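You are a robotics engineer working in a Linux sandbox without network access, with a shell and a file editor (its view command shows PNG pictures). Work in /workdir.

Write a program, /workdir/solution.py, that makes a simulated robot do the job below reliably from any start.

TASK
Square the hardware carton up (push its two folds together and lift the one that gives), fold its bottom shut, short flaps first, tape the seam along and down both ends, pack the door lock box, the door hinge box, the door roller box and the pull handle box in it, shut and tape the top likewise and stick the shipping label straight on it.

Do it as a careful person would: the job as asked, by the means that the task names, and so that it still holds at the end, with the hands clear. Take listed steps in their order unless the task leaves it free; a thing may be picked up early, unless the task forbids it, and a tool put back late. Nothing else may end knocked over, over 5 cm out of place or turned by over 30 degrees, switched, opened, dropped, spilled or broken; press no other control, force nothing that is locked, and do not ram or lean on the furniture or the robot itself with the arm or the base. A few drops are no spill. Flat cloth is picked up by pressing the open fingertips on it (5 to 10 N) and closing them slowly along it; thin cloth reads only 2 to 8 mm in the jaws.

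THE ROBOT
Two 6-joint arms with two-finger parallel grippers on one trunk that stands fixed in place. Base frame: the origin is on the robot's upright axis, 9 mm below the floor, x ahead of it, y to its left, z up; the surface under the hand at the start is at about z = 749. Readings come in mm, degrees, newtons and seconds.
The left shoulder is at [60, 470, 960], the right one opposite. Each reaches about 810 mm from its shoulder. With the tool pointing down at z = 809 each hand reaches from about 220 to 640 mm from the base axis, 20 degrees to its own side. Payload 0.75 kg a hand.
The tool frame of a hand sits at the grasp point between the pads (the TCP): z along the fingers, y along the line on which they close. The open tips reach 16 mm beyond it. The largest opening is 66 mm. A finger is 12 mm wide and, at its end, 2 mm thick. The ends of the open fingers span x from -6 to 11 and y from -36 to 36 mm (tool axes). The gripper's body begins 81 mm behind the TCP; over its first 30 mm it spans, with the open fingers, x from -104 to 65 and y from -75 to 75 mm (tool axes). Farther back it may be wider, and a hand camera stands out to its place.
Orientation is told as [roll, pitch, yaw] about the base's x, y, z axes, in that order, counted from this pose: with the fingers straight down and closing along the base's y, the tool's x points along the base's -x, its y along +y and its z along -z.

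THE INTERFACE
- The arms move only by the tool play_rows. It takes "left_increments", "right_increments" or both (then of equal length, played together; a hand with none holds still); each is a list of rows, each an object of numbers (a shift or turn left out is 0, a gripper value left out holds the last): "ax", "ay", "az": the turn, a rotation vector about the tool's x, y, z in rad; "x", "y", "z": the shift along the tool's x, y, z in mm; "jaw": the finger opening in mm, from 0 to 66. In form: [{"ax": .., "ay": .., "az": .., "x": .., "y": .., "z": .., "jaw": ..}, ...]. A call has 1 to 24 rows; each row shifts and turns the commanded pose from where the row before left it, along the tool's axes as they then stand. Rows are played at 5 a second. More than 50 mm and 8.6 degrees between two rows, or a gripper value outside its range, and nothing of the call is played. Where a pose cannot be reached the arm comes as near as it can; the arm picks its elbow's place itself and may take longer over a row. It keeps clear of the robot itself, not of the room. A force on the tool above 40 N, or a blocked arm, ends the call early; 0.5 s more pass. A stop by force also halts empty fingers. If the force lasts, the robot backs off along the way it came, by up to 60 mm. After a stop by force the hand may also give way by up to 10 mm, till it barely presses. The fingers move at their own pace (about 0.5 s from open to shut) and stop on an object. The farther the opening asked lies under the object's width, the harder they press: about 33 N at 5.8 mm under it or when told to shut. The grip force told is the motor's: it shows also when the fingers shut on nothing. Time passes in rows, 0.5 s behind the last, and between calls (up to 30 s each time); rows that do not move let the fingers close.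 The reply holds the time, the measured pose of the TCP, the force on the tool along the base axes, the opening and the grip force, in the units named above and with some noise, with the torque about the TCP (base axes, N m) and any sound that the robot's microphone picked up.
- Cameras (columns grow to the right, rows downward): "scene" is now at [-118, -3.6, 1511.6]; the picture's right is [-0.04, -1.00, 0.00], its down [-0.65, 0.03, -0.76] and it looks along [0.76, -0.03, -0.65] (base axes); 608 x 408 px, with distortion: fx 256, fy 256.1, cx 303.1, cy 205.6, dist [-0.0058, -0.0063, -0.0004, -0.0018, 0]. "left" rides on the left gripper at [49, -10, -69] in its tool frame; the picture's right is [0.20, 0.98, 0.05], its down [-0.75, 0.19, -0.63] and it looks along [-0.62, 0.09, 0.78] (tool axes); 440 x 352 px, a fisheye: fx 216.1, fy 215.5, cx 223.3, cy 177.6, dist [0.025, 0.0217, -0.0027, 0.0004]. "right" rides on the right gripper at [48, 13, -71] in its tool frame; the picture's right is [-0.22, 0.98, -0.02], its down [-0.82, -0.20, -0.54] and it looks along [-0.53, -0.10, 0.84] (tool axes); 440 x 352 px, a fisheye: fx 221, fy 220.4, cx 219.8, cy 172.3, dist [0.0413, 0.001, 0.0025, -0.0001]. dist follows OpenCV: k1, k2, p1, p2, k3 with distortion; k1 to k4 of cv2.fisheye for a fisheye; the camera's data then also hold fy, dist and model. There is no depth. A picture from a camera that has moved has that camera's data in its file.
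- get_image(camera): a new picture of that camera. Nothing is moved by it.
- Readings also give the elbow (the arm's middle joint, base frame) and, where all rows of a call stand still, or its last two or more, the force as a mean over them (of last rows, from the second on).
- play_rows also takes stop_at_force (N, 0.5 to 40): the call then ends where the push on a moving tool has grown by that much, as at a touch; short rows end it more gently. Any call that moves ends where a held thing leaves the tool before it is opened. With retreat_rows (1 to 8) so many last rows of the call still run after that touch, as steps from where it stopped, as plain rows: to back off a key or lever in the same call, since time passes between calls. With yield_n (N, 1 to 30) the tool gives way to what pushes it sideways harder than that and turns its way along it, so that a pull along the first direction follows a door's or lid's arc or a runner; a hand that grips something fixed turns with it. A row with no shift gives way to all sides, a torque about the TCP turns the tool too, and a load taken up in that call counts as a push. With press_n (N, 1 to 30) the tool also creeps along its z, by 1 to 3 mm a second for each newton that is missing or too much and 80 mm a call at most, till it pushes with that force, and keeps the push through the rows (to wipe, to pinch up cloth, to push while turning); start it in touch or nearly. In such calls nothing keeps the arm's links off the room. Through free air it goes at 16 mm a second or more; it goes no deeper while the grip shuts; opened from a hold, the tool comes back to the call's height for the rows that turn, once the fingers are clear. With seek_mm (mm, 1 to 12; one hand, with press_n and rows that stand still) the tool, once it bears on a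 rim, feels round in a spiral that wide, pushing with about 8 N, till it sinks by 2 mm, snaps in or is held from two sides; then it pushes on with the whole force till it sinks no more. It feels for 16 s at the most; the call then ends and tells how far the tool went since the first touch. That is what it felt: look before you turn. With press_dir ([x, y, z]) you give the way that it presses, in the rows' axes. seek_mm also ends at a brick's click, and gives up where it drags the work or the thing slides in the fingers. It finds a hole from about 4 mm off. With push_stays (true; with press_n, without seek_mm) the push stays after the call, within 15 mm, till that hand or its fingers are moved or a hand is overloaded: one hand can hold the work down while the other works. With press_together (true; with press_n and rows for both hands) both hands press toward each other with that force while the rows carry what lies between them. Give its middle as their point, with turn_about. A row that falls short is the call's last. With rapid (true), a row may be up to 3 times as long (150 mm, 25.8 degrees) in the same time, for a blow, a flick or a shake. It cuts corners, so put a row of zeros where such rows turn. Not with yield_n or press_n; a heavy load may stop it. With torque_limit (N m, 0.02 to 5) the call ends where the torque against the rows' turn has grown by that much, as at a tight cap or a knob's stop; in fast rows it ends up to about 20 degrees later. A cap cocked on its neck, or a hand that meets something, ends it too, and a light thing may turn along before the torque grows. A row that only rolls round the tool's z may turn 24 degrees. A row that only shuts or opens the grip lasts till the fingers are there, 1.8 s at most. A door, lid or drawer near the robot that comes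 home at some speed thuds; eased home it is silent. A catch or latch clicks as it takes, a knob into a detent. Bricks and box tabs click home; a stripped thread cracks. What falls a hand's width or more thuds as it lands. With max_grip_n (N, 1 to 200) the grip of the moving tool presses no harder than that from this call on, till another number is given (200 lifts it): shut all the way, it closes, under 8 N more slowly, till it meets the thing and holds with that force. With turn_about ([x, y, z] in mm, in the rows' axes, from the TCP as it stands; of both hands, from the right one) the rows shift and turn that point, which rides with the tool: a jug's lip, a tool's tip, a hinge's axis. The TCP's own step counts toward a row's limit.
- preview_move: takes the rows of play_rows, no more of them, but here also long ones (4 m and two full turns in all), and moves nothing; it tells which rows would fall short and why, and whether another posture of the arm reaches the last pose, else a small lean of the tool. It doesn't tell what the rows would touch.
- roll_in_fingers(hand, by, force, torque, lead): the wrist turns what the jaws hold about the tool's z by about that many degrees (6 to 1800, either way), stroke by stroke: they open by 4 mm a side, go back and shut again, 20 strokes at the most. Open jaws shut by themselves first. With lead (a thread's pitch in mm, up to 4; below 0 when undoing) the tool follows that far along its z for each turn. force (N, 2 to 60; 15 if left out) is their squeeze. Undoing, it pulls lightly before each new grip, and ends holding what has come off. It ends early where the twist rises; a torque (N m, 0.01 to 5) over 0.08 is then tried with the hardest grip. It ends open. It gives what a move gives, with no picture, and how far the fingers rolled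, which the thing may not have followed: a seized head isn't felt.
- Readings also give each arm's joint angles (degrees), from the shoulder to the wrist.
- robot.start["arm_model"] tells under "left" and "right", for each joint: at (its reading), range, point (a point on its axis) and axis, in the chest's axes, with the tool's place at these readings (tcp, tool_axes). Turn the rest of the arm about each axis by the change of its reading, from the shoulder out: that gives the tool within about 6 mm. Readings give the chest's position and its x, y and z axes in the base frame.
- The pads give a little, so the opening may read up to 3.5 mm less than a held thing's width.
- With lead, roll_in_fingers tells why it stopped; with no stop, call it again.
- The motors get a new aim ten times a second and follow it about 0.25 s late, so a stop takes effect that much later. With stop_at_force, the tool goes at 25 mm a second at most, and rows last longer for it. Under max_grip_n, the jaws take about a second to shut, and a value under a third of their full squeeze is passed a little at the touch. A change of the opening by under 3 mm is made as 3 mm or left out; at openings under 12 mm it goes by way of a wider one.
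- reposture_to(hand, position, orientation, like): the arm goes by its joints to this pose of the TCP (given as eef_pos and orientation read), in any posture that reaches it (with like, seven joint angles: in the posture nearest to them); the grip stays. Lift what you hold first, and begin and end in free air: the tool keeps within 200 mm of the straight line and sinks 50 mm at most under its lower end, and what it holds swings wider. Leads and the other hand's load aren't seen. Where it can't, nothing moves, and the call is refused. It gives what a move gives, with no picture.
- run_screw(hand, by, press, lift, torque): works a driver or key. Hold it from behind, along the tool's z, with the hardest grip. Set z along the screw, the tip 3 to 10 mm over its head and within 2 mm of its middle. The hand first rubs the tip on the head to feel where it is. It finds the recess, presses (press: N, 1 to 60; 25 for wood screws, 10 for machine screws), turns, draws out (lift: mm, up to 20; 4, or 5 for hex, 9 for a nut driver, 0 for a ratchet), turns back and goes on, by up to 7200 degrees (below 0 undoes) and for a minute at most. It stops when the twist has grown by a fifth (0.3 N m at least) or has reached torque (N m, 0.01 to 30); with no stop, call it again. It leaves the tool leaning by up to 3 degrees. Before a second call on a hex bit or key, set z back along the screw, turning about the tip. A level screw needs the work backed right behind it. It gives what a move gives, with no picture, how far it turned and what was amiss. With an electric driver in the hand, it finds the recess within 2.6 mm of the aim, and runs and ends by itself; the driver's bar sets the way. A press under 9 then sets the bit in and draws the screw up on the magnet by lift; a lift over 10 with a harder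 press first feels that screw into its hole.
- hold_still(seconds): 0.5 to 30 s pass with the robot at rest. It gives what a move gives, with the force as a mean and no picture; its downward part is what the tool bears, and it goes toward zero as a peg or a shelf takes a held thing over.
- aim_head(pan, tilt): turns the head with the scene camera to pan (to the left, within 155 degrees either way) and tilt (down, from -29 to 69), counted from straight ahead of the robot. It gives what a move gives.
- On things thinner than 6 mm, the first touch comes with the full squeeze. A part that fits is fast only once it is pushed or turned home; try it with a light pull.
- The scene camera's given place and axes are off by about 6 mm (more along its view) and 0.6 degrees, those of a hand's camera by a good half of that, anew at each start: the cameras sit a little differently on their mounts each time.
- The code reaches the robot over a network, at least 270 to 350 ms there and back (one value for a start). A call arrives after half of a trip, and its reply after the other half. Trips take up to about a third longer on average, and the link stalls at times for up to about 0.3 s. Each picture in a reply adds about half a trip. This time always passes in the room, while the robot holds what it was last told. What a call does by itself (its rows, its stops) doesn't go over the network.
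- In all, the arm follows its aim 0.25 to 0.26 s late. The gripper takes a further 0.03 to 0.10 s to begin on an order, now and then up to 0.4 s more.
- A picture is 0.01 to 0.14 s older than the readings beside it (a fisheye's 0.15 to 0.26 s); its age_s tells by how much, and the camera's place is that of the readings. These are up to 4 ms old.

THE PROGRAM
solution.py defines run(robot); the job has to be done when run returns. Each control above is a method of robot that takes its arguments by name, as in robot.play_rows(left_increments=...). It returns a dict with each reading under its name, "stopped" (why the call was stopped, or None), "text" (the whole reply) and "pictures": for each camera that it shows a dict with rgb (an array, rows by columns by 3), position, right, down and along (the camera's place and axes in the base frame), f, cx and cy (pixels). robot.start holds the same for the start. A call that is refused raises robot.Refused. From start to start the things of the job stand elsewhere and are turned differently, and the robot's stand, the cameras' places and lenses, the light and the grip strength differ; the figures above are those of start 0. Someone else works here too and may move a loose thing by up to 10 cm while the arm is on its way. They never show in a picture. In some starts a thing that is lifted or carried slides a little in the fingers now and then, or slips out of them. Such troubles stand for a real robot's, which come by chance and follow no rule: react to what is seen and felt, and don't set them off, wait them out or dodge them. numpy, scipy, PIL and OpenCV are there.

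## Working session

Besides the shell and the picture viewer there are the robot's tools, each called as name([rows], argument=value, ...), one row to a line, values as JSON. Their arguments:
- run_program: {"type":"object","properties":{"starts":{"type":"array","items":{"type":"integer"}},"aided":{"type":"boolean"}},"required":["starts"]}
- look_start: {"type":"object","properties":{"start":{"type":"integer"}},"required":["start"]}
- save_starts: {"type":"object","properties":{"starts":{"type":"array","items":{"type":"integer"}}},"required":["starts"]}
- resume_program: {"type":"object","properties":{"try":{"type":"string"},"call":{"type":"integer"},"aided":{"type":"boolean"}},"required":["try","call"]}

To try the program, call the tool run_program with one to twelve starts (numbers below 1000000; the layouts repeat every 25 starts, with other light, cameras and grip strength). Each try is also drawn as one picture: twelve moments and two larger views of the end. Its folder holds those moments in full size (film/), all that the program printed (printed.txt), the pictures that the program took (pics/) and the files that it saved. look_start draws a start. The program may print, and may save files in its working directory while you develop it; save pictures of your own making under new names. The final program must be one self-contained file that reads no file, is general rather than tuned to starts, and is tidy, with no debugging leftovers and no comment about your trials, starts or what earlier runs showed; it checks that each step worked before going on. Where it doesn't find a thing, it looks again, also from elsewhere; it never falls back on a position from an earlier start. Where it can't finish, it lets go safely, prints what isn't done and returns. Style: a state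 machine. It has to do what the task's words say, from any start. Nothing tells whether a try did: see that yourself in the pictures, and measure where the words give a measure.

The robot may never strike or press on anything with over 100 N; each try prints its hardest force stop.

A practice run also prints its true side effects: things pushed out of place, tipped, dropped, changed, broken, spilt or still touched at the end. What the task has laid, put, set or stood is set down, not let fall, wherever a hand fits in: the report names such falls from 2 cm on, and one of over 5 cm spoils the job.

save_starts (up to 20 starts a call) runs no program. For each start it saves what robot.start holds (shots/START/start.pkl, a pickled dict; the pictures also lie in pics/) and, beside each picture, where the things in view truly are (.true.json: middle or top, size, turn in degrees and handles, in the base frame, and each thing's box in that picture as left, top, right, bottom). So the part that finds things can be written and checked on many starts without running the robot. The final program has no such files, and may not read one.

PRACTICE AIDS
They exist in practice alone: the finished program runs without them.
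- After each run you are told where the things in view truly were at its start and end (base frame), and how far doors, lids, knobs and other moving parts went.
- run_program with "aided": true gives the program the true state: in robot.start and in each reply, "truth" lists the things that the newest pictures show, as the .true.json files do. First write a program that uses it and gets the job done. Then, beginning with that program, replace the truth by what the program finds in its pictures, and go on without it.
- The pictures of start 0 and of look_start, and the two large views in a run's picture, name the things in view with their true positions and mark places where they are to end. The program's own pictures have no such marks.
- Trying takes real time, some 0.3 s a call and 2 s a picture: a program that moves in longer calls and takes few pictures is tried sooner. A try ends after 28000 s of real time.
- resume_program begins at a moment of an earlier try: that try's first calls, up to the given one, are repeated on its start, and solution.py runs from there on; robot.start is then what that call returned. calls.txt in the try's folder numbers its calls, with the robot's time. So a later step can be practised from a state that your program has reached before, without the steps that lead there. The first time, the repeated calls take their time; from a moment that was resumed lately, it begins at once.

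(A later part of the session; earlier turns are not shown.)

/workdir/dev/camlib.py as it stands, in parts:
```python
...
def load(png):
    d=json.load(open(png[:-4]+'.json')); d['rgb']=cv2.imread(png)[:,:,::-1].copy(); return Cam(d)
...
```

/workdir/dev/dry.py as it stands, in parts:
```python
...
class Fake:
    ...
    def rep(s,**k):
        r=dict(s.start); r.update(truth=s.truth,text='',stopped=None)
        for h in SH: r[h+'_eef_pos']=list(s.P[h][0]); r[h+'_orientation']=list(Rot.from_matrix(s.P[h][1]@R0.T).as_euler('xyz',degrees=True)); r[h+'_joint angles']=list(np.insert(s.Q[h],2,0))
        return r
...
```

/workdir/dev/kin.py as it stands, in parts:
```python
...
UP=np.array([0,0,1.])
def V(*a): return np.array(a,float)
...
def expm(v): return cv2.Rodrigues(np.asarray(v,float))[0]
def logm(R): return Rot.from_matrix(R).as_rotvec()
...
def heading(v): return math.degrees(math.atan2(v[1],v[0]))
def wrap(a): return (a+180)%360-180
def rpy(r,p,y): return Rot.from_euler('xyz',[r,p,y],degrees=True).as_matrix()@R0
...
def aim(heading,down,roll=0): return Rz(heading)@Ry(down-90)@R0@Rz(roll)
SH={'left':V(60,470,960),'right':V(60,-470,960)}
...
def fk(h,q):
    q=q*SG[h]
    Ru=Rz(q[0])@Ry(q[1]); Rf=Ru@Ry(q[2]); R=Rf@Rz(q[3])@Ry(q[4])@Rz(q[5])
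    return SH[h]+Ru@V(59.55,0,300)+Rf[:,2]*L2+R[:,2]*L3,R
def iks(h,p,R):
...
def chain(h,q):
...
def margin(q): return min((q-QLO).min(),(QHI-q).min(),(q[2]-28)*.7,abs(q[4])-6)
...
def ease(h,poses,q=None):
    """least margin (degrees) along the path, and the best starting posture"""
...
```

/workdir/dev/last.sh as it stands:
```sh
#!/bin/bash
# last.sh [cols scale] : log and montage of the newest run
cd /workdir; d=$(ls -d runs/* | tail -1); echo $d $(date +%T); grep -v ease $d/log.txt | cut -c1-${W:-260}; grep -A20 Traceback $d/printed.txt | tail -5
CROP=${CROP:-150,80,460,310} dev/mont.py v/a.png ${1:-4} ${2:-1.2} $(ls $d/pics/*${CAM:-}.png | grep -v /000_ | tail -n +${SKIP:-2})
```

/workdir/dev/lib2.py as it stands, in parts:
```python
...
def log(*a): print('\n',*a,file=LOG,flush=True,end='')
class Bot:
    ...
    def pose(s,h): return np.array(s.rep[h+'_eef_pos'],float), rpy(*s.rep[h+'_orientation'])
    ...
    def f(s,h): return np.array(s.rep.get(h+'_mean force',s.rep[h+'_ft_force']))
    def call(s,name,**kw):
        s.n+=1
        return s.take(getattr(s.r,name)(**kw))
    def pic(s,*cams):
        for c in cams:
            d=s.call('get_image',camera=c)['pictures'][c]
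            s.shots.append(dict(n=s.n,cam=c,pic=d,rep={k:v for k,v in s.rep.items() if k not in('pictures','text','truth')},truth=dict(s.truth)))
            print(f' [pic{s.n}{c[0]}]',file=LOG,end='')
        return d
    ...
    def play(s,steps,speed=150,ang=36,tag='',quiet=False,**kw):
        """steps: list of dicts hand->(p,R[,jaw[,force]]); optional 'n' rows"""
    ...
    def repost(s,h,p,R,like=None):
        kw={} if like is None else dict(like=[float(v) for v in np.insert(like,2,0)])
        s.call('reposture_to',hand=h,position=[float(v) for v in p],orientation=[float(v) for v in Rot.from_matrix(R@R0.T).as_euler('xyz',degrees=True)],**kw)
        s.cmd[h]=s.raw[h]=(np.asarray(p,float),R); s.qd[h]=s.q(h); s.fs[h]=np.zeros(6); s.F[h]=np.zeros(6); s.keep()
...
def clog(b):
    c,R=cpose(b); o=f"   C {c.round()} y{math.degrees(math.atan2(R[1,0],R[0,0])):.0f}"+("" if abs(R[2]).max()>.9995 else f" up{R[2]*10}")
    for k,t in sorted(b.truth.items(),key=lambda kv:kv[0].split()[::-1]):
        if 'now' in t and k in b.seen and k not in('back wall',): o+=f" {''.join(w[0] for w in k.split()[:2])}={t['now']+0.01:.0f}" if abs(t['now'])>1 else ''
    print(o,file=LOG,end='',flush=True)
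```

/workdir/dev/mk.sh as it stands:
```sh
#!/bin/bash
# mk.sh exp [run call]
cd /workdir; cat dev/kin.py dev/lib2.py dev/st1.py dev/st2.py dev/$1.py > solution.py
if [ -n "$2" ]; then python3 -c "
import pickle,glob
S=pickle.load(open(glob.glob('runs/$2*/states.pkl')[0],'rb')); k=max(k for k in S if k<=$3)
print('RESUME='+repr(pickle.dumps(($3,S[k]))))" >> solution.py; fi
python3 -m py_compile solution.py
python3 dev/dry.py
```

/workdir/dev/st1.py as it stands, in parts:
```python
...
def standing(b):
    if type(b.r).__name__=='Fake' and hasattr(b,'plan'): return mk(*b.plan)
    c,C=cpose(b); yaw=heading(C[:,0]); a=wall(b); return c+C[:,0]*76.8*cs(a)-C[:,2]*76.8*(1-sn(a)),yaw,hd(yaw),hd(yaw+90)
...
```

```bash
cd /workdir && cat dev/mont.py | head -30; python3 -c "
import cv2
a=cv2.imread('runs/051_start7/film/10_114s.png'); print(a.shape)
"; dev/mont.py v/a.png 2 1.0 runs/051_start7/film/08_101s.png runs/051_start7/film/10_114s.png; cat runs/051_start7/printed.txt | tail -20
```

```text
#!/usr/bin/env python3
"""mont.py out cols scale files...  (hand pictures are turned upright); optional crop x0,y0,x1,y1 by env CROP; scene pictures are fitted to the width"""
import sys,os,cv2,numpy as np
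out,cols,sc=sys.argv[1],int(sys.argv[2]),float(sys.argv[3])
ims=[]
for f in sys.argv[4:]:
    im=cv2.imread(f); s=sc
    if f.endswith('_right.png') or f.endswith('_left.png'): im=im[::-1,::-1]
    elif os.environ.get('CROP'):
        x0,y0,x1,y1=map(int,os.environ['CROP'].split(',')); im=im[y0:y1,x0:x1]; s=sc*440/im.shape[1]
    if os.environ.get('GAM'): im=(255*(im/255.)**float(os.environ['GAM'])).astype(np.uint8)
    im=cv2.resize(np.ascontiguousarray(im),None,fx=s,fy=s,interpolation=cv2.INTER_CUBIC if s>1 else cv2.INTER_AREA)
    cv2.putText(im,os.path.basename(f)[:-4],(3,14),0,0.5,(0,255,255),1)
    ims.append(im)
H=max(i.shape[0] for i in ims);W=max(i.shape[1] for i in ims)
rows=(len(ims)+cols-1)//cols
M=np.zeros((rows*H,cols*W,3),np.uint8)
for k,i in enumerate(ims): M[k//cols*H:k//cols*H+i.shape[0],k%cols*W:k%cols*W+i.shape[1]]=i
cv2.imwrite(out,M)
(400, 640, 3)
```

View /workdir/v/a.png

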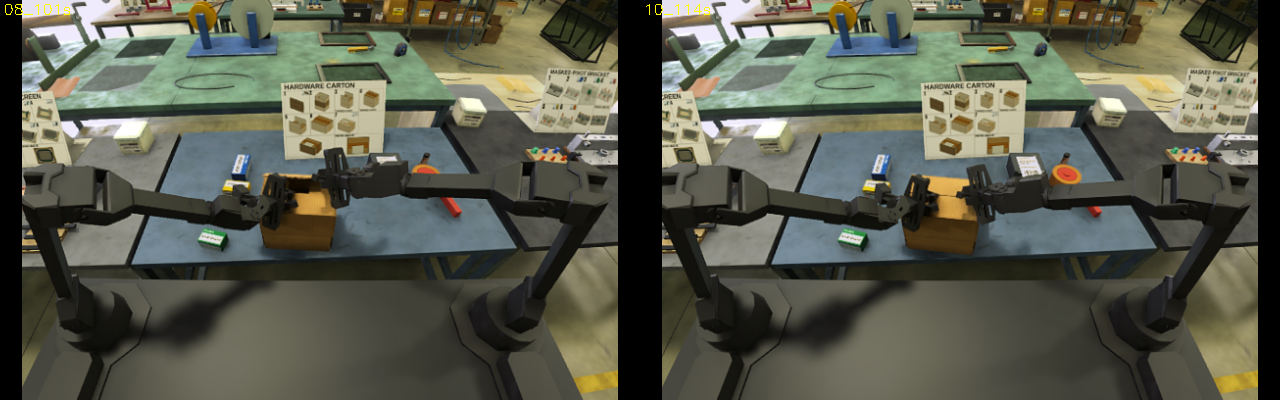

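```bash
cd /workdir && python3 -c "
import pickle,numpy as np,sys
sys.path.insert(0,'dev')
from kin import *
for r in ('051','052'):
    for h in pickle.load(open(f'runs/{r}_start7/hist.pkl','rb')):
        J,g=chain(h['h'],h['q']); A=np.linalg.inv(J.T)
        print(r,h['n'],h['h'],h['q'],h['f'],np.round(h['tq'],2),np.linalg.norm(A[:3],axis=0), (h['stop'] or '')[100:400])
"; tail -8 runs/051_start7/calls.txt | cut -c1-300; cat runs/052_start7/calls.txt | tail -4 | cut -c1-600
```

```text
051 24 left [ 66.4  15.1 109.9  78.  -37.8  31.4] [-1.7  2.6  8.6] [ 0.  -0.   0.1] [2.6 3.3 4.4 4.7 2.2 5.4] 
051 25 left [ 63.   22.2 108.6  74.2 -33.4  37. ] [-0.6  0.  14.9] [0.6 0.8 0.1] [2.5 3.3 4.4 5.5 2.1 6. ] 
051 25 right [  38.3   12.4   77.2   20.5   73.9 -142.2] [-0.7  0.1 -5.4] [ 0.1 -0.1 -0. ] [2.4 3.6 6.1 0.8 3.5 2.7] 
051 28 right [ 59.2  16.6 101.1 109.1 -29.9  -0.6] [-0.4 -0.8 10.8] [0.  0.1 0. ] [2.4 3.3 4.7 5.5 2.3 6.5] 
051 30 left [ 71.7   7.6 116.   84.9 -42.7  26.8] [ 3.2 -9.4 -2.1] [ 0.1 -0.  -0.1] [2.9 3.4 4.2 4.1 2.4 5.1] 
051 31 right [ 60.5  20.  105.4  95.6 -29.1  16.5] [-1.3 -4.7 31.1] [-0.4  1.4  0. ] [2.5 3.3 4.5 6.1 2.  6.9] 
051 33 left [ 61.6  20.9 110.1  70.1 -31.1  38.5] [-5.   3.5 15.8] [0.8 0.8 0.4] [2.6 3.3 4.3 5.9 2.2 6.3] 
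051 34 left [ 63.1  21.1 109.9  68.2 -29.5  39.2] [ 1.5 -3.4  1.5] [ 0.   0.1 -0.1] [2.6 3.3 4.4 6.3 2.2 6.5] m after the stop); the commanded pose is now the measured one
051 34 right [ 60.8  16.2 108.1 106.2 -28.9   3.5] [-4.5 -8.4  1.5] [ 0.  -0.1  0.1] [2.6 3.3 4.4 5.9 2.2 6.8] m after the stop); the commanded pose is now the measured one
052 34 left [ 62.3  20.9 110.   69.  -30.4  39.1] [-0.7  1.4  1.4] [-0.1  0.1  0. ] [2.6 3.3 4.3 6.1 2.2 6.4]  after the stop); the commanded pose is now the measured one
052 34 right [ 60.9  19.4 101.2 116.2 -33.6  -6.9] [1.1 1.5 2.1] [ 0.   0.1 -0.1] [2.4 3.3 4.7 4.5 2.4 5.7]  after the stop); the commanded pose is now the measured one
30 104.7 s play_rows
31 107.2 s play_rows
32 107.5 s get_image
33 111.2 s play_rows
34 114.2 s play_rows
35 114.5 s get_image
36 115.0 s get_image
37 115.5 s get_image
31 107.2 s play_rows
32 107.5 s get_image
33 111.4 s play_rows
34 114.2 s play_rows
```

```bash
cd /workdir && cat > dev/e6.py <<'E'
def main(b):
    L,R='left','right'; C=standing(b); p,Q=b.cmd[R]
    for up in (10,25,40,55,70,100):
        ok=b.play([{R:(p+UP*up,Q)},{R:(p+UP*up,Q),'n':2}],speed=30); clog(b)
        log('   f',b.f(R),np.array(b.rep['right_ft_torque'])*10,np.degrees(logm(Q.T@b.pose(R)[1])),'L',b.f(L),np.array(b.rep['left_ft_torque'])*10,b.pose(L)[0],np.degrees(logm(b.cmd[L][1].T@b.pose(L)[1])))
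        if up in(25,55): b.pic(R,L)
        if not ok: break
E
dev/mk.sh e6 051 33
```

```text
(no output)
```

resume_program(try="051_start7", call=33, aided=true)

```text
start 7: the program ran to its end; ended at 125 s after 10 calls; force stops 0; side effects: hp carton back bottom is still touched; hp carton front bottom is still touched; picture: runs/053_start7/film.png
truly, at the start (base frame, mm): hardware carton middle [399.0, 17.0, 751.0], turned -87.0 degrees; door lock box middle [693.0, 240.0, 769.0], turned 177.0 degrees; hardware carton inside top [354.0, 15.0, 828.0], turned -87.0 degrees; door hinge box middle [576.0, 241.0, 765.0], turned 81.0 degrees; door roller box middle [345.0, 280.0, 770.0], turned -104.0 degrees; pull handle box middle [482.0, 303.0, 764.0], turned 116.0 degrees; shipping label middle [639.0, -331.0, 825.0], turned -88.0 degrees; hardware carton back bottom flap middle [317.0, -136.0, 760.0], turned to 0.0 degrees (shut 90.0, open 0.0); hardware carton front bottom flap middle [310.0, 13.0, 751.0], turned to 0.0 degrees (shut 90.0, open 0.0); hardware carton left bottom flap middle [312.0, 44.0, 758.0], turned to 0.0 degrees (shut 90.0, open 0.0); hardware carton left wall middle [397.0, 48.0, 758.0], turned to 2.0 degrees (shut 90.0, open 0.0); hardware carton back wall middle [406.0, -132.0, 760.0], turned to 178.0 degrees (shut 90.0, open 0.0); hardware carton left top flap middle [482.0, 52.0, 758.0], turned to 0.0 degrees (shut 90.0, open 0.0); hardware carton back top flap middle [494.0, -128.0, 760.0], turned to 0.0 degrees (shut 90.0, open 0.0); hardware carton front top flap middle [487.0, 22.0, 751.0], turned to 0.0 degrees (shut 90.0, open 0.0)
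truly, at the end (base frame, mm): hardware carton middle [331.0, 17.0, 898.0], turned -105.0 degrees; door lock box middle [693.0, 240.0, 769.0], turned 177.0 degrees; hardware carton inside top [408.0, 8.0, 941.0], turned -105.0 degrees; door hinge box middle [576.0, 241.0, 765.0], turned 81.0 degrees; door roller box middle [345.0, 280.0, 770.0], turned -104.0 degrees; shipping label middle [639.0, -331.0, 825.0], turned -88.0 degrees; hardware carton right bottom flap middle [391.0, -56.0, 962.0], turned to 90.0 degrees (shut 90.0, open 0.0); hardware carton front bottom flap middle [371.0, 20.0, 947.0], turned to 90.3 degrees (shut 90.0, open 0.0); hardware carton back bottom flap middle [445.0, -2.0, 947.0], turned to 90.1 degrees (shut 90.0, open 0.0); hardware carton right wall middle [377.0, -104.0, 926.0], turned to 89.2 degrees (shut 90.0, open 0.0); hardware carton right top flap middle [371.0, -125.0, 844.0], turned to 0.0 degrees (shut 90.0, open 0.0); hardware carton front top flap middle [323.0, -5.0, 813.0], turned to -1.7 degrees (shut 90.0, open 0.0); label feeder middle [665.0, -330.0, 787.0], turned -88.0 degrees
truly, parts that move: hardware carton back bottom flap turns from 90 (shut) to 0 (open) degrees: 0 at the start, 0 to 90.3 on the way, 90.1 at the end; hardware carton front bottom flap turns from 90 (shut) to 0 (open) degrees: 0 at the start, 0 to 90.3 on the way, 90.3 at the end; hardware carton left bottom flap turns from 90 (shut) to 0 (open) degrees: 0 at the start, 0 to 0 on the way, 0 at the end; hardware carton left wall turns from 90 (shut) to 0 (open) degrees: 2 at the start, 2 to 2 on the way, 2 at the end; hardware carton back wall turns from 90 (shut) to 0 (open) degrees: 178 at the start, 90.1 to 178 on the way, 90.8 at the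 end; hardware carton left top flap turns from 90 (shut) to 0 (open) degrees: 0 at the start, 0 to 0 on the way, 0 at the end; hardware carton back top flap turns from 90 (shut) to 0 (open) degrees: 0 at the start, 0 to 0 on the way, 0 at the end; hardware carton front top flap turns from 90 (shut) to 0 (open) degrees: 0 at the start, -1.7 to 0 on the way, -1.7 at the end
```

```bash
cd /workdir && SKIP=1 dev/last.sh 4 0.8
```

```text
runs/053_start7 00:23:56

 #34  |r 410,-50,939 e3,-1,3 P-3,-2,-6 g0.0   C [405.   9. 876.] y-93 bb=90 fb=90 ft=-1 rw=89
    f [ 2.5 -0.1 -3.3] [2.2 0.4 1.3] [-0.7 -0.3  0.5] L [-3.2 -0.2 12.8] [2.7 4.6 3.4] [400.4  38.3 934.1] [-0.5  1.  -0.1]
 #35  |r 408,-52,939 e1,-3,-12 P-1,-1,2 g0.0   C [404.   8. 876.] y-94 bb=90 fb=90 rw=89
    f [  4.1   3.9 -11.6] [ 0.5 -0.5 -1.5] [ 1.  -0.6 -0.2] L [-2.8 -0.7 11. ] [-1.7 -0.5  1.3] [398.8  36.7 933.5] [-0.5  1.3  0.3] [pic36r] [pic37l]
 #38  |r 405,-53,943 e-2,-5,-23 P-1,-1,9 g0.0   C [402.   6. 878.] y-96 bb=90 fb=90 rb=90 ft=-1 rw=89
    f [  3.7   3.1 -16.8] [1.4 0.8 0.9] [ 2.3 -0.8 -0.6] L [-3.2  0.5 12.2] [-1.8  0.4 -0.4] [398.4  36.1 935.2] [-0.2  1.4  0.3]
 #39  |r 404,-53,952 e-3,-5,-29 P-1,-1,12 g0.0   C [403.   4. 884.] y-98 up[  0.8 -10.    0. ] bb=90 fb=90 rb=90 ft=-1 rw=89
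    f [  3.2   3.1 -19.7] [0.8 0.7 1. ] [ 2.9 -1.  -1. ] L [-4.   2.4 13.7] [-2.8  0.1 -0.5] [399.9  36.5 939.9] [0.3 1.2 0.1] [pic40r] [pic41l]
 #42  |r 404,-53,963 e-3,-4,-33 P-2,-2,14 g0.0   C [404.   1. 890.] y-101 up[ 1.6 -9.9 -0. ] bb=90 fb=90 rb=90 ft=-1 rw=89
    f [  2.9   3.5 -21.3] [0.1 0.4 0.9] [ 3.3 -1.2 -1.2] L [-3.5  2.9 16.5] [-2.9  0.4 -0.4] [402.9  37.1 944.8] [ 0.9  1.  -0.2]
 #43  |r 402,-51,977 e-5,-2,-49 P-3,-4,23 g0.0   C [405.  -3. 898.] y-105 up[ 2.6 -9.6 -0. ] bb=90 fb=90 rb=90 ft=-2 rw=89
    f [  7.6  13.4 -28.1] [0.6 0.  0.6] [ 5.  -1.7 -2.2] L [-3.   3.1 19.2] [-3.1 -0.1  0. ] [406.2  38.2 950. ] [ 1.6  0.7 -0.4]
```

```bash
cd /workdir && python3 -c "
import cv2,numpy as np
o=[]
for f in ('036_right','037_left','040_right','041_left'):
    a=cv2.imread(f'runs/053_start7/pics/{f}.png')[::-1,::-1]; a=a[70:250,110:330]; o.append(cv2.resize((255*(a/255)**.7).astype(np.uint8),None,fx=3,fy=3,interpolation=cv2.INTER_CUBIC))
cv2.imwrite('v/a.png',np.vstack([np.hstack(o[:2]),np.hstack(o[2:])]))"
```

```text
[ WARN:0@0.006] global loadsave.cpp:275 findDecoder imread_('runs/053_start7/pics/036_right.png'): can't open/read file: check file path/integrity
Traceback (most recent call last):
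  File "<string>", line 5, in <module>
    a=cv2.imread(f'runs/053_start7/pics/{f}.png')[::-1,::-1]; a=a[70:250,110:330]; o.append(cv2.resize((255*(a/255)**.7).astype(np.uint8),None,fx=3,fy=3,interpolation=cv2.INTER_CUBIC))
      ~~~~~~~~~~~~~~~~~~~~~~~~~~~~~~~~~~~~~~~~~~~^^^^^^^^^^^
TypeError: 'NoneType' object is not subscriptable
```

View /workdir/v/a.png

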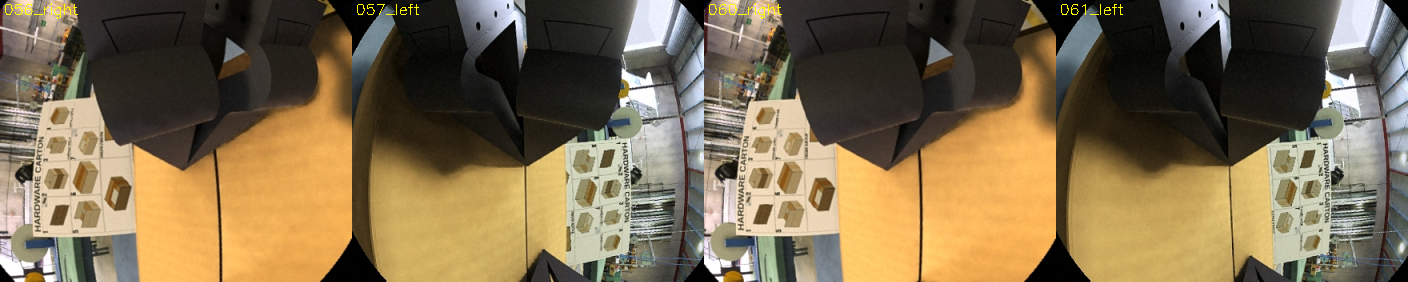

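```bash
cd /workdir && cat dev/truepose.py; ls -d runs/008*; ls runs/008*/pics | head -30 | tr '\n' ' '; cat runs/008_start*/solution.py | tail -25; python3 -c "
import json;print(json.dumps(json.load(open('shots/7/pics/000_scene.true.json')))[:1800])"
```

```text
import sys,copy,itertools
exec(open('lib1.py').read().replace("open('log.txt','w')","None"))
from camlib import *
from scipy.optimize import least_squares
from scipy.ndimage import map_coordinates
def box_edges(c,R,size,eye,step=5):
    """silhouette edges"""
    h=np.array(size)/2.; e=R.T@(eye-c); P=[];Tn=[]
    for a in range(3):
        i,j=[k for k in range(3) if k!=a]
        for si in(-1,1):
            for sj in(-1,1):
                if (si*e[i]>h[i])!=(sj*e[j]>h[j]):
                    n=int(size[a]/step)
                    if n<2: continue
                    X=np.zeros((n,3)); X[:,a]=np.linspace(-h[a],h[a],n+2)[1:-1]; X[:,i]=si*h[i]; X[:,j]=sj*h[j]
                    P.append(X@R.T+c); Tn.append(np.tile(R[:,a],(n,1)))
    return P,Tn
def model(T,eye):
    P=[];Tn=[]
    for n,t in T.items():
        if n.endswith('box') or n in('shipping label','label feeder'):
            p,tn=box_edges(V(*t['centre']),rot(UP,t['yaw']),np.maximum(t['size'],.2),eye); P+=p;Tn+=tn
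    c=V(*T['hardware carton']['centre']) if 'hardware carton' in T else (V(*T['front top flap']['centre'])+V(*T['front bottom flap']['centre']))/2
    X=V(*T['back wall']['pivot'])-V(*T['left wall']['centre']); X[2]=0; X=unit(X)
    p,tn=box_edges(c+X*75+UP*4.2,np.c_[X,np.cross(UP,X),UP],[359,252,11.5],eye,8)
    return np.vstack(P+p),np.vstack(Tn+tn)
def moved(c,x):
    c=copy.copy(c); c.p=c.p+x[:3]; c.R=Rot.from_rotvec(np.radians(x[3:])).as_matrix()@c.R; return c
def fit(c,T,mask):
    im=cv2.GaussianBlur(np.log(c.rgb.astype(np.float32)+25),(0,0),0.8)
    ch=np.dstack([im.mean(2)*.7,(im[...,0]-im[...,2]),(im[...,0]+im[...,2])/2-im[...,1]])
    P,Tn=model(T,c.p); H,W=mask.shape
    def geo(c):
        uv=c.proj(P); d=c.proj(P+Tn)-uv; n=np.c_[-d[:,1],d[:,0]]; return uv,n/np.linalg.norm(n,axis=1)[:,None]
    b=cv2.GaussianBlur(ch,(0,0),2.); gx=cv2.Sobel(b,-1,1,0)*mask[...,None]; gy=cv2.Sobel(b,-1,0,1)*mask[...,None]
    best=(-1,None); uv,n=geo(c)
    for w in itertools.product(np.arange(-6,6.1,1),np.arange(-6,6.1,1),np.arange(-8,8.1,2)):
        x=np.r_[0,0,0,c.R@w]; uv=moved(c,x).proj(P).round().astype(int); u=uv[:,0].clip(0,W-1); v=uv[:,1].clip(0,H-1)
        s=np.minimum(np.linalg.norm(gx[v,u]*n[:,:1]+gy[v,u]*n[:,1:],axis=1),1).sum()
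        if s>best[0]: best=(s,x)
    x=best[1]
    for rad in (9,6,4,3,2,2):
        uv,n=geo(moved(c,x)); t=np.arange(-rad-1,rad+1.01,.25); S=uv[:,None]+n[:,None]*t[:,None]
        pr=np.dstack([map_coordinates(ch[...,k],[S[...,1],S[...,0]],order=1) for k in range(3)])
        g=np.linalg.norm(pr[:,8:]-pr[:,:-8],axis=2); k=g.argmax(1); ok=(map_coordinates(mask,[S[...,1],S[...,0]],order=0).min(1)>0)&(g.max(1)>.1)&(k>0)&(k<g.shape[1]-1)
        tg=uv+n*t[4:-4][k][:,None]
        r=least_squares(lambda x:np.r_[((moved(c,x).proj(P[ok])-tg[ok])*n[ok]).sum(1),x[:3]/30],x,loss='cauchy',f_scale=max(.5,rad/4)); x=r.x
    sd=np.sqrt(np.diag(np.linalg.inv(r.jac.T@r.jac+1e-9*np.eye(6))))
    return x,ok.sum(),np.mean(abs(r.fun)<1),sd
if __name__=='__main__':
  for d in sys.argv[1:]:
    S=pickle.load(open(d+'/shots.pkl','rb')); T=S[-1]['truth']; out=[]
    for h in SH:
        ss=[s for s in S if s['cam']==h]
        med=np.median([s['pic']['rgb'].max(2) for s in ss],axis=0); mask=cv2.erode((med>75).astype(np.uint8),np.ones((7,7)),borderValue=0)
        cv2.imwrite(f'../v/mask_{h}.png',mask*255)
        for s in ss:
            c=Cam(s['pic']); x,n,inl,sd=fit(c,T,mask)
            out.append(dict(h=h,rep=s['rep'],cp=c.p,cR=c.R,x=x,n=n,inl=inl,sd=sd))
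    pickle.dump(out,open(d+'/true.pkl','wb'))
runs/008_start5
runs/008_start7
runs/008_start5/pics: 000_left.json 000_left.png 000_right.json 000_right.png 000_scene.json 000_scene.png 006_scene.json 006_scene.png 011_left.json 011_left.png 012_right.json 012_right.png 018_left.json 018_left.png 019_right.json 019_right.png 025_left.json 025_left.png 026_right.json 026_right.png 032_left.json 032_left.png 033_right.json 033_right.png 039_left.json 039_left.png 040_right.json 040_right.png 046_left.json def main(b):
    rng=np.random.default_rng(1)
    b.call('aim_head',pan=0,tilt=50)
    b.play([{'left':([350,380,1000],aim(-20,90)),'right':([350,-380,1000],aim(20,90))}])
    for h,s in (('left',1),('right',-1)): b.repost(h,V(330,s*480,1020),aim(0,90))
    b.pic('scene')
    for i in range(66):
        st={}
        for h,s in (('left',1),('right',-1)):
            q0=b.q(h)
            while True:
                if i%3==0:
                    p=V(rng.uniform(300,600),s*rng.uniform(140,420),rng.uniform(900,1050))
                    R=aim(-s*rng.uniform(-10,90),rng.uniform(40,110),rng.uniform(-70,70))
                else:
                    k=40 if i%3==1 else 12
                    p=b.cmd[h][0]+rng.uniform(-k,k,3); R=Rot.from_rotvec(rng.uniform(-k,k,3)/400).as_matrix()@b.cmd[h][1]
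                    if p[2]<895 or s*p[1]<135: continue
                q=iks(h,p,R)
                if q and okq(q[0],10) and q[0][4]>25 and q[0][2]>35: break
            st[h]=(p,R)
        b.play([st])
        if i%3==1:
            b.wait(0.5); b.pic('left','right')
    open('log.txt','w').write('')
{"time_s": 0.0, "things": [{"name": "hardware carton", "centre": [399.0, 17.0, 751.0], "size": [210.0, 101.0, 4.0], "yaw": -87.0, "tilt": 0, "foot_top_z": [750.0, 753.0]}, {"name": "door lock box", "centre": [693.0, 240.0, 769.0], "size": [118.0, 55.0, 38.0], "yaw": 177.0, "tilt": 0, "foot_top_z": [750.0, 788.0], "box": [147, 166, 168, 197]}, {"name": "hardware carton inside", "top": [354.0, 15.0, 828.0], "size": [198.0, 138.0], "yaw": -87.0}, {"name": "door hinge box", "centre": [576.0, 241.0, 765.0], "size": [91.0, 53.0, 32.0], "yaw": 81.0, "tilt": 0, "foot_top_z": [750.0, 781.0], "box": [142, 195, 173, 214]}, {"name": "door roller box", "centre": [345.0, 280.0, 770.0], "size": [78.0, 49.0, 40.0], "yaw": -104.0, "tilt": 0, "foot_top_z": [750.0, 790.0], "box": [124, 254, 160, 275]}, {"name": "pull handle box", "centre": [482.0, 303.0, 764.0], "size": [110.0, 44.0, 30.0], "yaw": 116.0, "tilt": 0, "foot_top_z": [750.0, 779.0], "box": [118, 215, 157, 247]}, {"name": "shipping label", "centre": [639.0, -331.0, 825.0], "size": [76.0, 114.0, 0.0], "yaw": -88.0, "tilt": 0, "foot_top_z": [824.0, 825.0], "box": [295, 141, 324, 163]}, {"name": "hardware carton back bottom flap", "centre": [317.0, -136.0, 760.0], "handles": [[289.0, -172.0, 760.0]], "moves": "turns", "axis": [0.05, -1.0, 0.0], "pivot": [355.0, -135.0, 760.0], "now": 0.0, "shut_open": [90.0, 0.0], "box": [248, 225, 316, 261]}, {"name": "hardware carton front bottom flap", "centre": [310.0, 13.0, 751.0], "handles": [[279.0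, 46.0, 751.0]], "moves": "turns", "axis": [-0.05, 1.0, 0.0], "pivot": [348.0, 15.0, 751.0], "now": 0.0, "shut_open": [90.0, 0.0], "box": [203, 242, 271, 278]}, {"name": "hardware carton left bottom flap", "centre": [312.0, 44.0, 758.0], "handles": [[284.0, 18.0, 759.0]], "moves": "turns", "axis":
```

```bash
cd /workdir/dev && ls ../runs/008_start7/*.pkl; cat fitk4.py; python3 - <<'E'
import pickle
from kin import *
for st in (5,7):
    for o in pickle.load(open(f'../runs/008_start{st}/true.pkl','rb'))[::3]:
        h=o['h']; print(st,h[0],np.delete(o['rep'][h+'_joint angles'],2).round(),o['x'],o['n'],round(o['inl'],2),o['sd'][[0,1,2]].max().round(1))
E
```

```text
../runs/008_start7/hist.pkl
../runs/008_start7/shots.pkl
../runs/008_start7/true.pkl
exec(open('fitk3.py').read().split("for f in sys.argv")[0])
for f in sys.argv[1:]:
  for h in SH:
    H=[r for r in pickle.load(open(f,'rb')) if r['h']==h and r['n']>=3]
    print('after repost',H[0]['pose'][0]-H[0]['cmd'][0],np.degrees(Rot.from_matrix(H[0]['pose'][1]@H[0]['cmd'][1].T).as_rotvec()))
    paths=[]; p0=H[0]['cmd'][0]
    for a,b in zip(H,H[1:]):
        rv=Rot.from_matrix(a['cmd'][1].T@b['cmd'][1]).as_rotvec(); P=[]
        for t in np.linspace(0,1,13)[1:]:
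            p=a['cmd'][0]*(1-t)+b['cmd'][0]*t
            s=iks(h,p,a['cmd'][1]@Rot.from_rotvec(rv*t).as_matrix())
            if s:
                G=np.zeros((6,6)); G[:3,:3]=np.eye(3)/1000; G[3:,3:]=np.eye(3)/57.3; G[:3,3:]=np.cross(np.eye(3),p-p0).T/57300
                P.append((s[0],chain(h,s[0]),57.3*np.linalg.solve(jac(h,s[0]),G)))
        paths.append(P)
    QM=np.array([r['q'] for r in H[1:]])
    def res(x):
        q=H[0]['q']; out=[]
        for P,qm in zip(paths,QM):
            for qc,tau,G in P:
                eq=qc+x[:6]*tau+G@x[12:]; q=np.clip(q,eq-x[6:12],eq+x[6:12])
            out.append(q-qm); q=qm
        return np.ravel(out)
    r=least_squares(res,[0.1]*6+[0.3]*6+[0]*6,loss='soft_l1',f_scale=.1)
    print(h,r.x[:6],r.x[6:12],r.x[12:],'res',r.fun.reshape(-1,6).std(0))
5 l [  -8.   12.  113.   34.   60. -103.] [ 9.4  2.6  4.7  1.8  1.7 -7.5] 355 0.83 0.9
5 l [   8.   40.   44.    4.   95. -120.] [ 9.4 -5.   8.7  4.1  2.9 -4. ] 253 0.76 2.1
5 l [ 29.   1. 121.  17.  50.   5.] [ 4.5 12.6  9.1  4.5  1.9 -7.4] 291 0.8 1.2
5 l [ 24.  -5. 127.  28.  35.  15.] [-1.8  6.3  3.3  4.9  1.7 -7.6] 297 0.75 0.9
5 l [ 41.   2. 103. -11.  85.   7.] [19.1  3.3 25.1  5.6  3.3 -4.2] 364 0.77 1.6
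5 l [ 28.   5.  93.  31.  70. -23.] [ 7.9 11.8  1.2  4.6 -0.1 -6.3] 353 0.84 1.2
5 l [ 19.  13.  83.   4.  84. -51.] [13.2  5.6 14.6  4.9  2.6 -5. ] 364 0.77 2.5
5 l [  8.  12. 104. -15.  34.  50.] [ 0.   0.   0.   2.4 10.8 -1.6] 0 1.0 30.0
5 r [ 10.  28.  67.   2.  92. -44.] [  1.2  -1.6 -13.2   6.1  -1.8  -0.7] 130 0.61 3.1
5 r [ 53.  -3. 131.  -9.  33.  82.] [-3.2  3.9 -5.8  1.2  0.4 -6.2] 209 0.9 1.6
5 r [ 31. -11. 126.   8.  50. -92.] [-2.7 -6.5 -1.3  2.9  3.2 -4.9] 361 0.82 1.2
5 r [ 23.  13.  93. -15.  89.   1.] [-31.5   2.7  -1.3   1.6  -3.3  -5. ] 80 0.89 8.3
5 r [ 17.  23.  78.  -2.  94. -65.] [ 1.1 -6.4  1.5  2.7  2.4 -4.7] 332 0.73 3.0
5 r [  4. -12. 130.  41.  56. -50.] [-4.1 -1.6 -0.   4.6  1.4 -4.7] 372 0.72 1.9
5 r [  40.   20.   73.    6.   79. -113.] [  6.8 -13.7 -11.9   3.8   4.4  -3.9] 221 0.89 2.4
7 l [  -8.   12.  113.   34.   60. -102.] [-1.9  3.1  5.4  0.9  0.2  0.2] 358 0.78 0.9
7 l [   8.   40.   44.    4.   95. -120.] [-0.4 -0.7 12.7  1.2 -0.4  1. ] 334 0.86 1.5
7 l [ 29.   1. 121.  17.  50.   5.] [1.1 0.6 8.8 1.3 0.3 0.2] 262 0.83 1.0
7 l [ 23.  -5. 127.  29.  36.  14.] [-1.9  1.5 19.6  1.3  2.   0.1] 364 0.77 1.7
7 l [ 42.   2. 102. -11.  86.   7.] [ 3.1  3.7  9.5 -0.3 -0.6  0.7] 285 0.83 1.9
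7 l [ 28.   6.  93.  31.  70. -23.] [-0.6 -1.4 11.1  1.9 -0.1  0.8] 436 0.77 2.1
7 l [ 19.  13.  83.   4.  84. -51.] [6.  1.2 7.1 0.9 0.3 0.7] 406 0.82 3.0
7 l [  8.  11. 105. -15.  34.  50.] [-4.1  5.5 -5.  -6.3 12.3  5.3] 20 0.83 34.8
7 r [ 10.  28.  67.   2.  92. -44.] [ 1.6  3.3  0.6  1.9  1.  -1.8] 134 0.93 1.5
7 r [ 53.  -3. 131.  -9.  33.  83.] [ 4.2 -1.9 12.9  2.2  2.6 -2.8] 215 0.84 2.6
7 r [ 31. -11. 126.   8.  50. -92.] [ 3.6 -5.7  1.5  2.4  3.  -2.5] 230 0.89 3.1
7 r [ 23.  13.  94. -15.  89.   1.] [-37.7   9.6 -27.3   2.4  -5.3  -3.7] 186 0.81 4.4
7 r [ 17.  24.  78.  -1.  95. -65.] [32.9 -6.  -7.4  2.9  7.3 -1.8] 262 0.76 1.8
7 r [  4. -12. 130.  41.  56. -49.] [ -8.3  -2.1 -14.6   4.2  -1.7  -2.4] 233 0.82 3.1
7 r [  40.   20.   73.    6.   79. -112.] [-3.4 -9.2 -2.3  2.7  1.7 -1.9] 305 0.69 1.8
```

```bash
cd /workdir/dev && python3 - <<'E'
import pickle
from kin import *
from scipy.optimize import least_squares
for st in (5,7):
  O=pickle.load(open(f'../runs/008_start{st}/true.pkl','rb'))
  for h in SH:
    D=[];dd=[]
    for o in O:
        if o['h']!=h: continue
        q=np.delete(o['rep'][h+'_joint angles'],2); p,R=V(*o['rep'][h+'_eef_pos']),rpy(*o['rep'][h+'_orientation']); pf,Rf=fk(h,q)
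        dd.append(np.r_[pf-p,np.degrees(logm(Rf@R.T))])
        if o['sd'][:3].max()<2.7 and o['n']>180:
            E=expm(np.radians(o['x'][3:])); pt=o['cp']+o['x'][:3]+E@(p-o['cp']); D.append((q,p,R,pt,E@R))
    print(st,h,len(D),'fk-read',np.mean(dd,0),np.std(dd,0))
    def res(x,mode):
        r=[]
        for q,p,R,pt,Rt in D:
            p0,R0_=fk(h,q); g=chain(h,q)[1]
            if mode==0: pm,Rm=p+x[:3],expm(np.radians(x[3:6]))@R
            else:
                p1,R1=fk(h,q+x[:6]+(x[6:12]*g if mode>1 else 0)); pm,Rm=p+p1-p0,R1@R0_.T@R
                if mode==3: pm=pm+x[12:15]
            r.append(np.r_[pm-pt,np.degrees(logm(Rm@Rt.T))*4])
        return np.ravel(r)
    for mode in range(4):
        r=least_squares(lambda x:np.r_[res(x,mode),x*.05],np.zeros(15),loss='cauchy',f_scale=2); print('   ',mode,r.x,np.median(abs(r.fun[:-15].reshape(-1,6)),0)*1.48)
E
```

```text
5 left 18 fk-read [-0.   0.1 -0.   0.   0.  -0. ] [0.2 0.2 0.3 0.  0.1 0. ]
    0 [ 0.4  7.2  2.5  4.5  2.2 -5.5  0.   0.   0.   0.   0.   0.   0.   0.   0. ] [7.8 2.9 6.6 2.5 3.6 6. ]
    1 [ 0.8  1.7 -3.7 -4.2  6.  -3.2  0.   0.   0.   0.   0.   0.   0.   0.   0. ] [6.7 3.1 4.2 1.9 2.7 2.7]
    2 [ 0.8  2.3 -2.4 -4.1  6.  -3.4 -0.  -0.1 -0.3  0.6  1.7 14.6  0.   0.   0. ] [6.  2.4 2.8 1.9 1.9 1.9]
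    3 [ 1.2  3.6 -2.1 -3.8  2.5 -3.1 -0.  -0.2  0.3  0.2  1.5 -9.8  8.   1.7 19.4] [2.7 0.6 2.3 0.9 1.9 0.8]
5 right 14 fk-read [-0.   0.   0.  -0.  -0.   0.1] [0.2 0.2 0.3 0.1 0.1 0. ]
    0 [ 0.8 -4.   3.5  3.5  2.  -4.5  0.   0.   0.   0.   0.   0.   0.   0.   0. ] [5.1 2.7 6.4 2.9 6.4 3.3]
    1 [-2.  -0.1  0.1  3.7  0.4  1.8  0.   0.   0.   0.   0.   0.   0.   0.   0. ] [6.  2.9 5.8 3.2 6.2 2. ]
    2 [-2.1  0.8  0.9  4.1  0.3  1.5  0.  -0.1 -0.1  1.4 -0.   0.6  0.   0.   0. ] [5.1 1.9 2.9 3.2 7.3 1.4]
    3 [ -0.4   2.8   0.1   3.2   1.3   3.7  -0.   -0.3  -0.4  -0.9  -0.3   5.   -4.6 -11.8  -6.3] [4.9 2.1 2.2 1.7 5.3 0.9]
7 left 17 fk-read [ 0.1  0.1  0.1  0.   0.  -0.1] [0.2 0.2 0.2 0.  0.1 0. ]
    0 [ 0.3  2.5  9.   1.2 -0.   0.5  0.   0.   0.   0.   0.   0.   0.   0.   0. ] [2.9 2.  3.2 1.4 2.8 2.1]
    1 [ 0.1 -0.5 -0.9 -1.4  1.3  1.2  0.   0.   0.   0.   0.   0.   0.   0.   0. ] [2.2 3.  3.9 1.6 2.5 1.9]
    2 [ 0.1 -0.9  2.6 -1.2  1.2  1.2 -0.   0.1 -0.7  1.1  2.4 12.5  0.   0.   0. ] [1.7 3.5 2.3 1.5 1.6 2.1]
    3 [ 0.5  2.  -0.1 -1.2 -0.6  1.4 -0.  -0.1 -0.   0.1  0.5 -5.7 -1.5  2.6 14.8] [1.6 1.4 3.7 0.9 1.8 0.8]
7 right 12 fk-read [-0.  -0.1  0.1 -0.   0.   0. ] [0.2 0.2 0.3 0.  0.1 0. ]
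    0 [ 0.4 -1.1  0.6  2.2  1.8 -2.1  0.   0.   0.   0.   0.   0.   0.   0.   0. ] [ 4.6  5.  12.6  3.5  3.5  1.9]
    1 [-1.5  0.4 -0.8  3.3  0.8  0.3  0.   0.   0.   0.   0.   0.   0.   0.   0. ] [ 4.8  4.3 11.3  2.6  4.9  1.5]
    2 [-1.5 -1.5  4.7  3.2  0.5  0.3  0.   0.3 -1.1  0.9  1.8 -8.5  0.   0.   0. ] [3.2 3.1 8.7 3.3 5.  0.9]
    3 [-0.2  2.2 -1.6  3.1 -0.3  1.5 -0.  -0.1  0.2  1.4 -0.8 -2.1  3.3 -8.  16.7] [5.2 2.2 8.3 2.2 3.5 1.4]
```

```bash
cd /workdir && cat > dev/e6.py <<'E'
def main(b):
    L,R='left','right'; rng=np.random.default_rng(2); D=[]
    b.call('aim_head',pan=0,tilt=45)
    b.repost(R,V(300,-520,1050),aim(0,90)); b.repost(L,V(300,520,1050),aim(0,90)); b.pic('scene')
    t=b.truth['pull handle box']; c=V(*t['centre']); h0=heading(c-SH[L]); Q=aim(h0+wrap(2*(t['yaw']-h0))/2,90)
    b.play([{L:(c+UP*120,Q,66)}]); b.pic(L); b.play([{L:(c+UP*3,Q,66)},{L:(c+UP*3,Q,0),'n':6},{L:(c+UP*220,Q)}],speed=70,max_grip_n=20)
    if b.rep['left_finger_gap']<20 and type(b.r).__name__!='Fake': return
    try:
      for i in range(48):
        while True:
            p=V(rng.uniform(300,560),rng.uniform(-50,330),rng.uniform(900,1080)); Q=aim(rng.uniform(-130,20),rng.uniform(0,100),rng.uniform(-180,180))
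            if i%3: p=b.cmd[L][0]+rng.uniform(-50,50,3); Q=expm(rng.uniform(-.25,.25,3))@b.cmd[L][1]
            qs=[q for q in iks(L,p,Q) if margin(q)>10]
            if not qs or p[2]<900 or Q[2,2]>.1 or p[0]<290: continue
            if i%3==0 or ease(L,[b.cmd[L],(p,Q)],b.q(L))[0]>8: break
        if i%3: b.play([{L:(p,Q)},{L:(p,Q),'n':2}],quiet=True)
        else:
            try: b.repost(L,p+UP*0,Q,qs[rng.integers(len(qs))])
            except b.r.Refused: continue
        b.pic(L)
        if 'pull handle box' in b.seen: D.append(dict(q=b.q(L),pose=b.pose(L),t=b.truth['pull handle box'],gap=b.rep['left_finger_gap']))
    finally: pickle.dump(D,open('D.pkl','wb'))
E
dev/mk.sh e6
```

```text
(no output)
```

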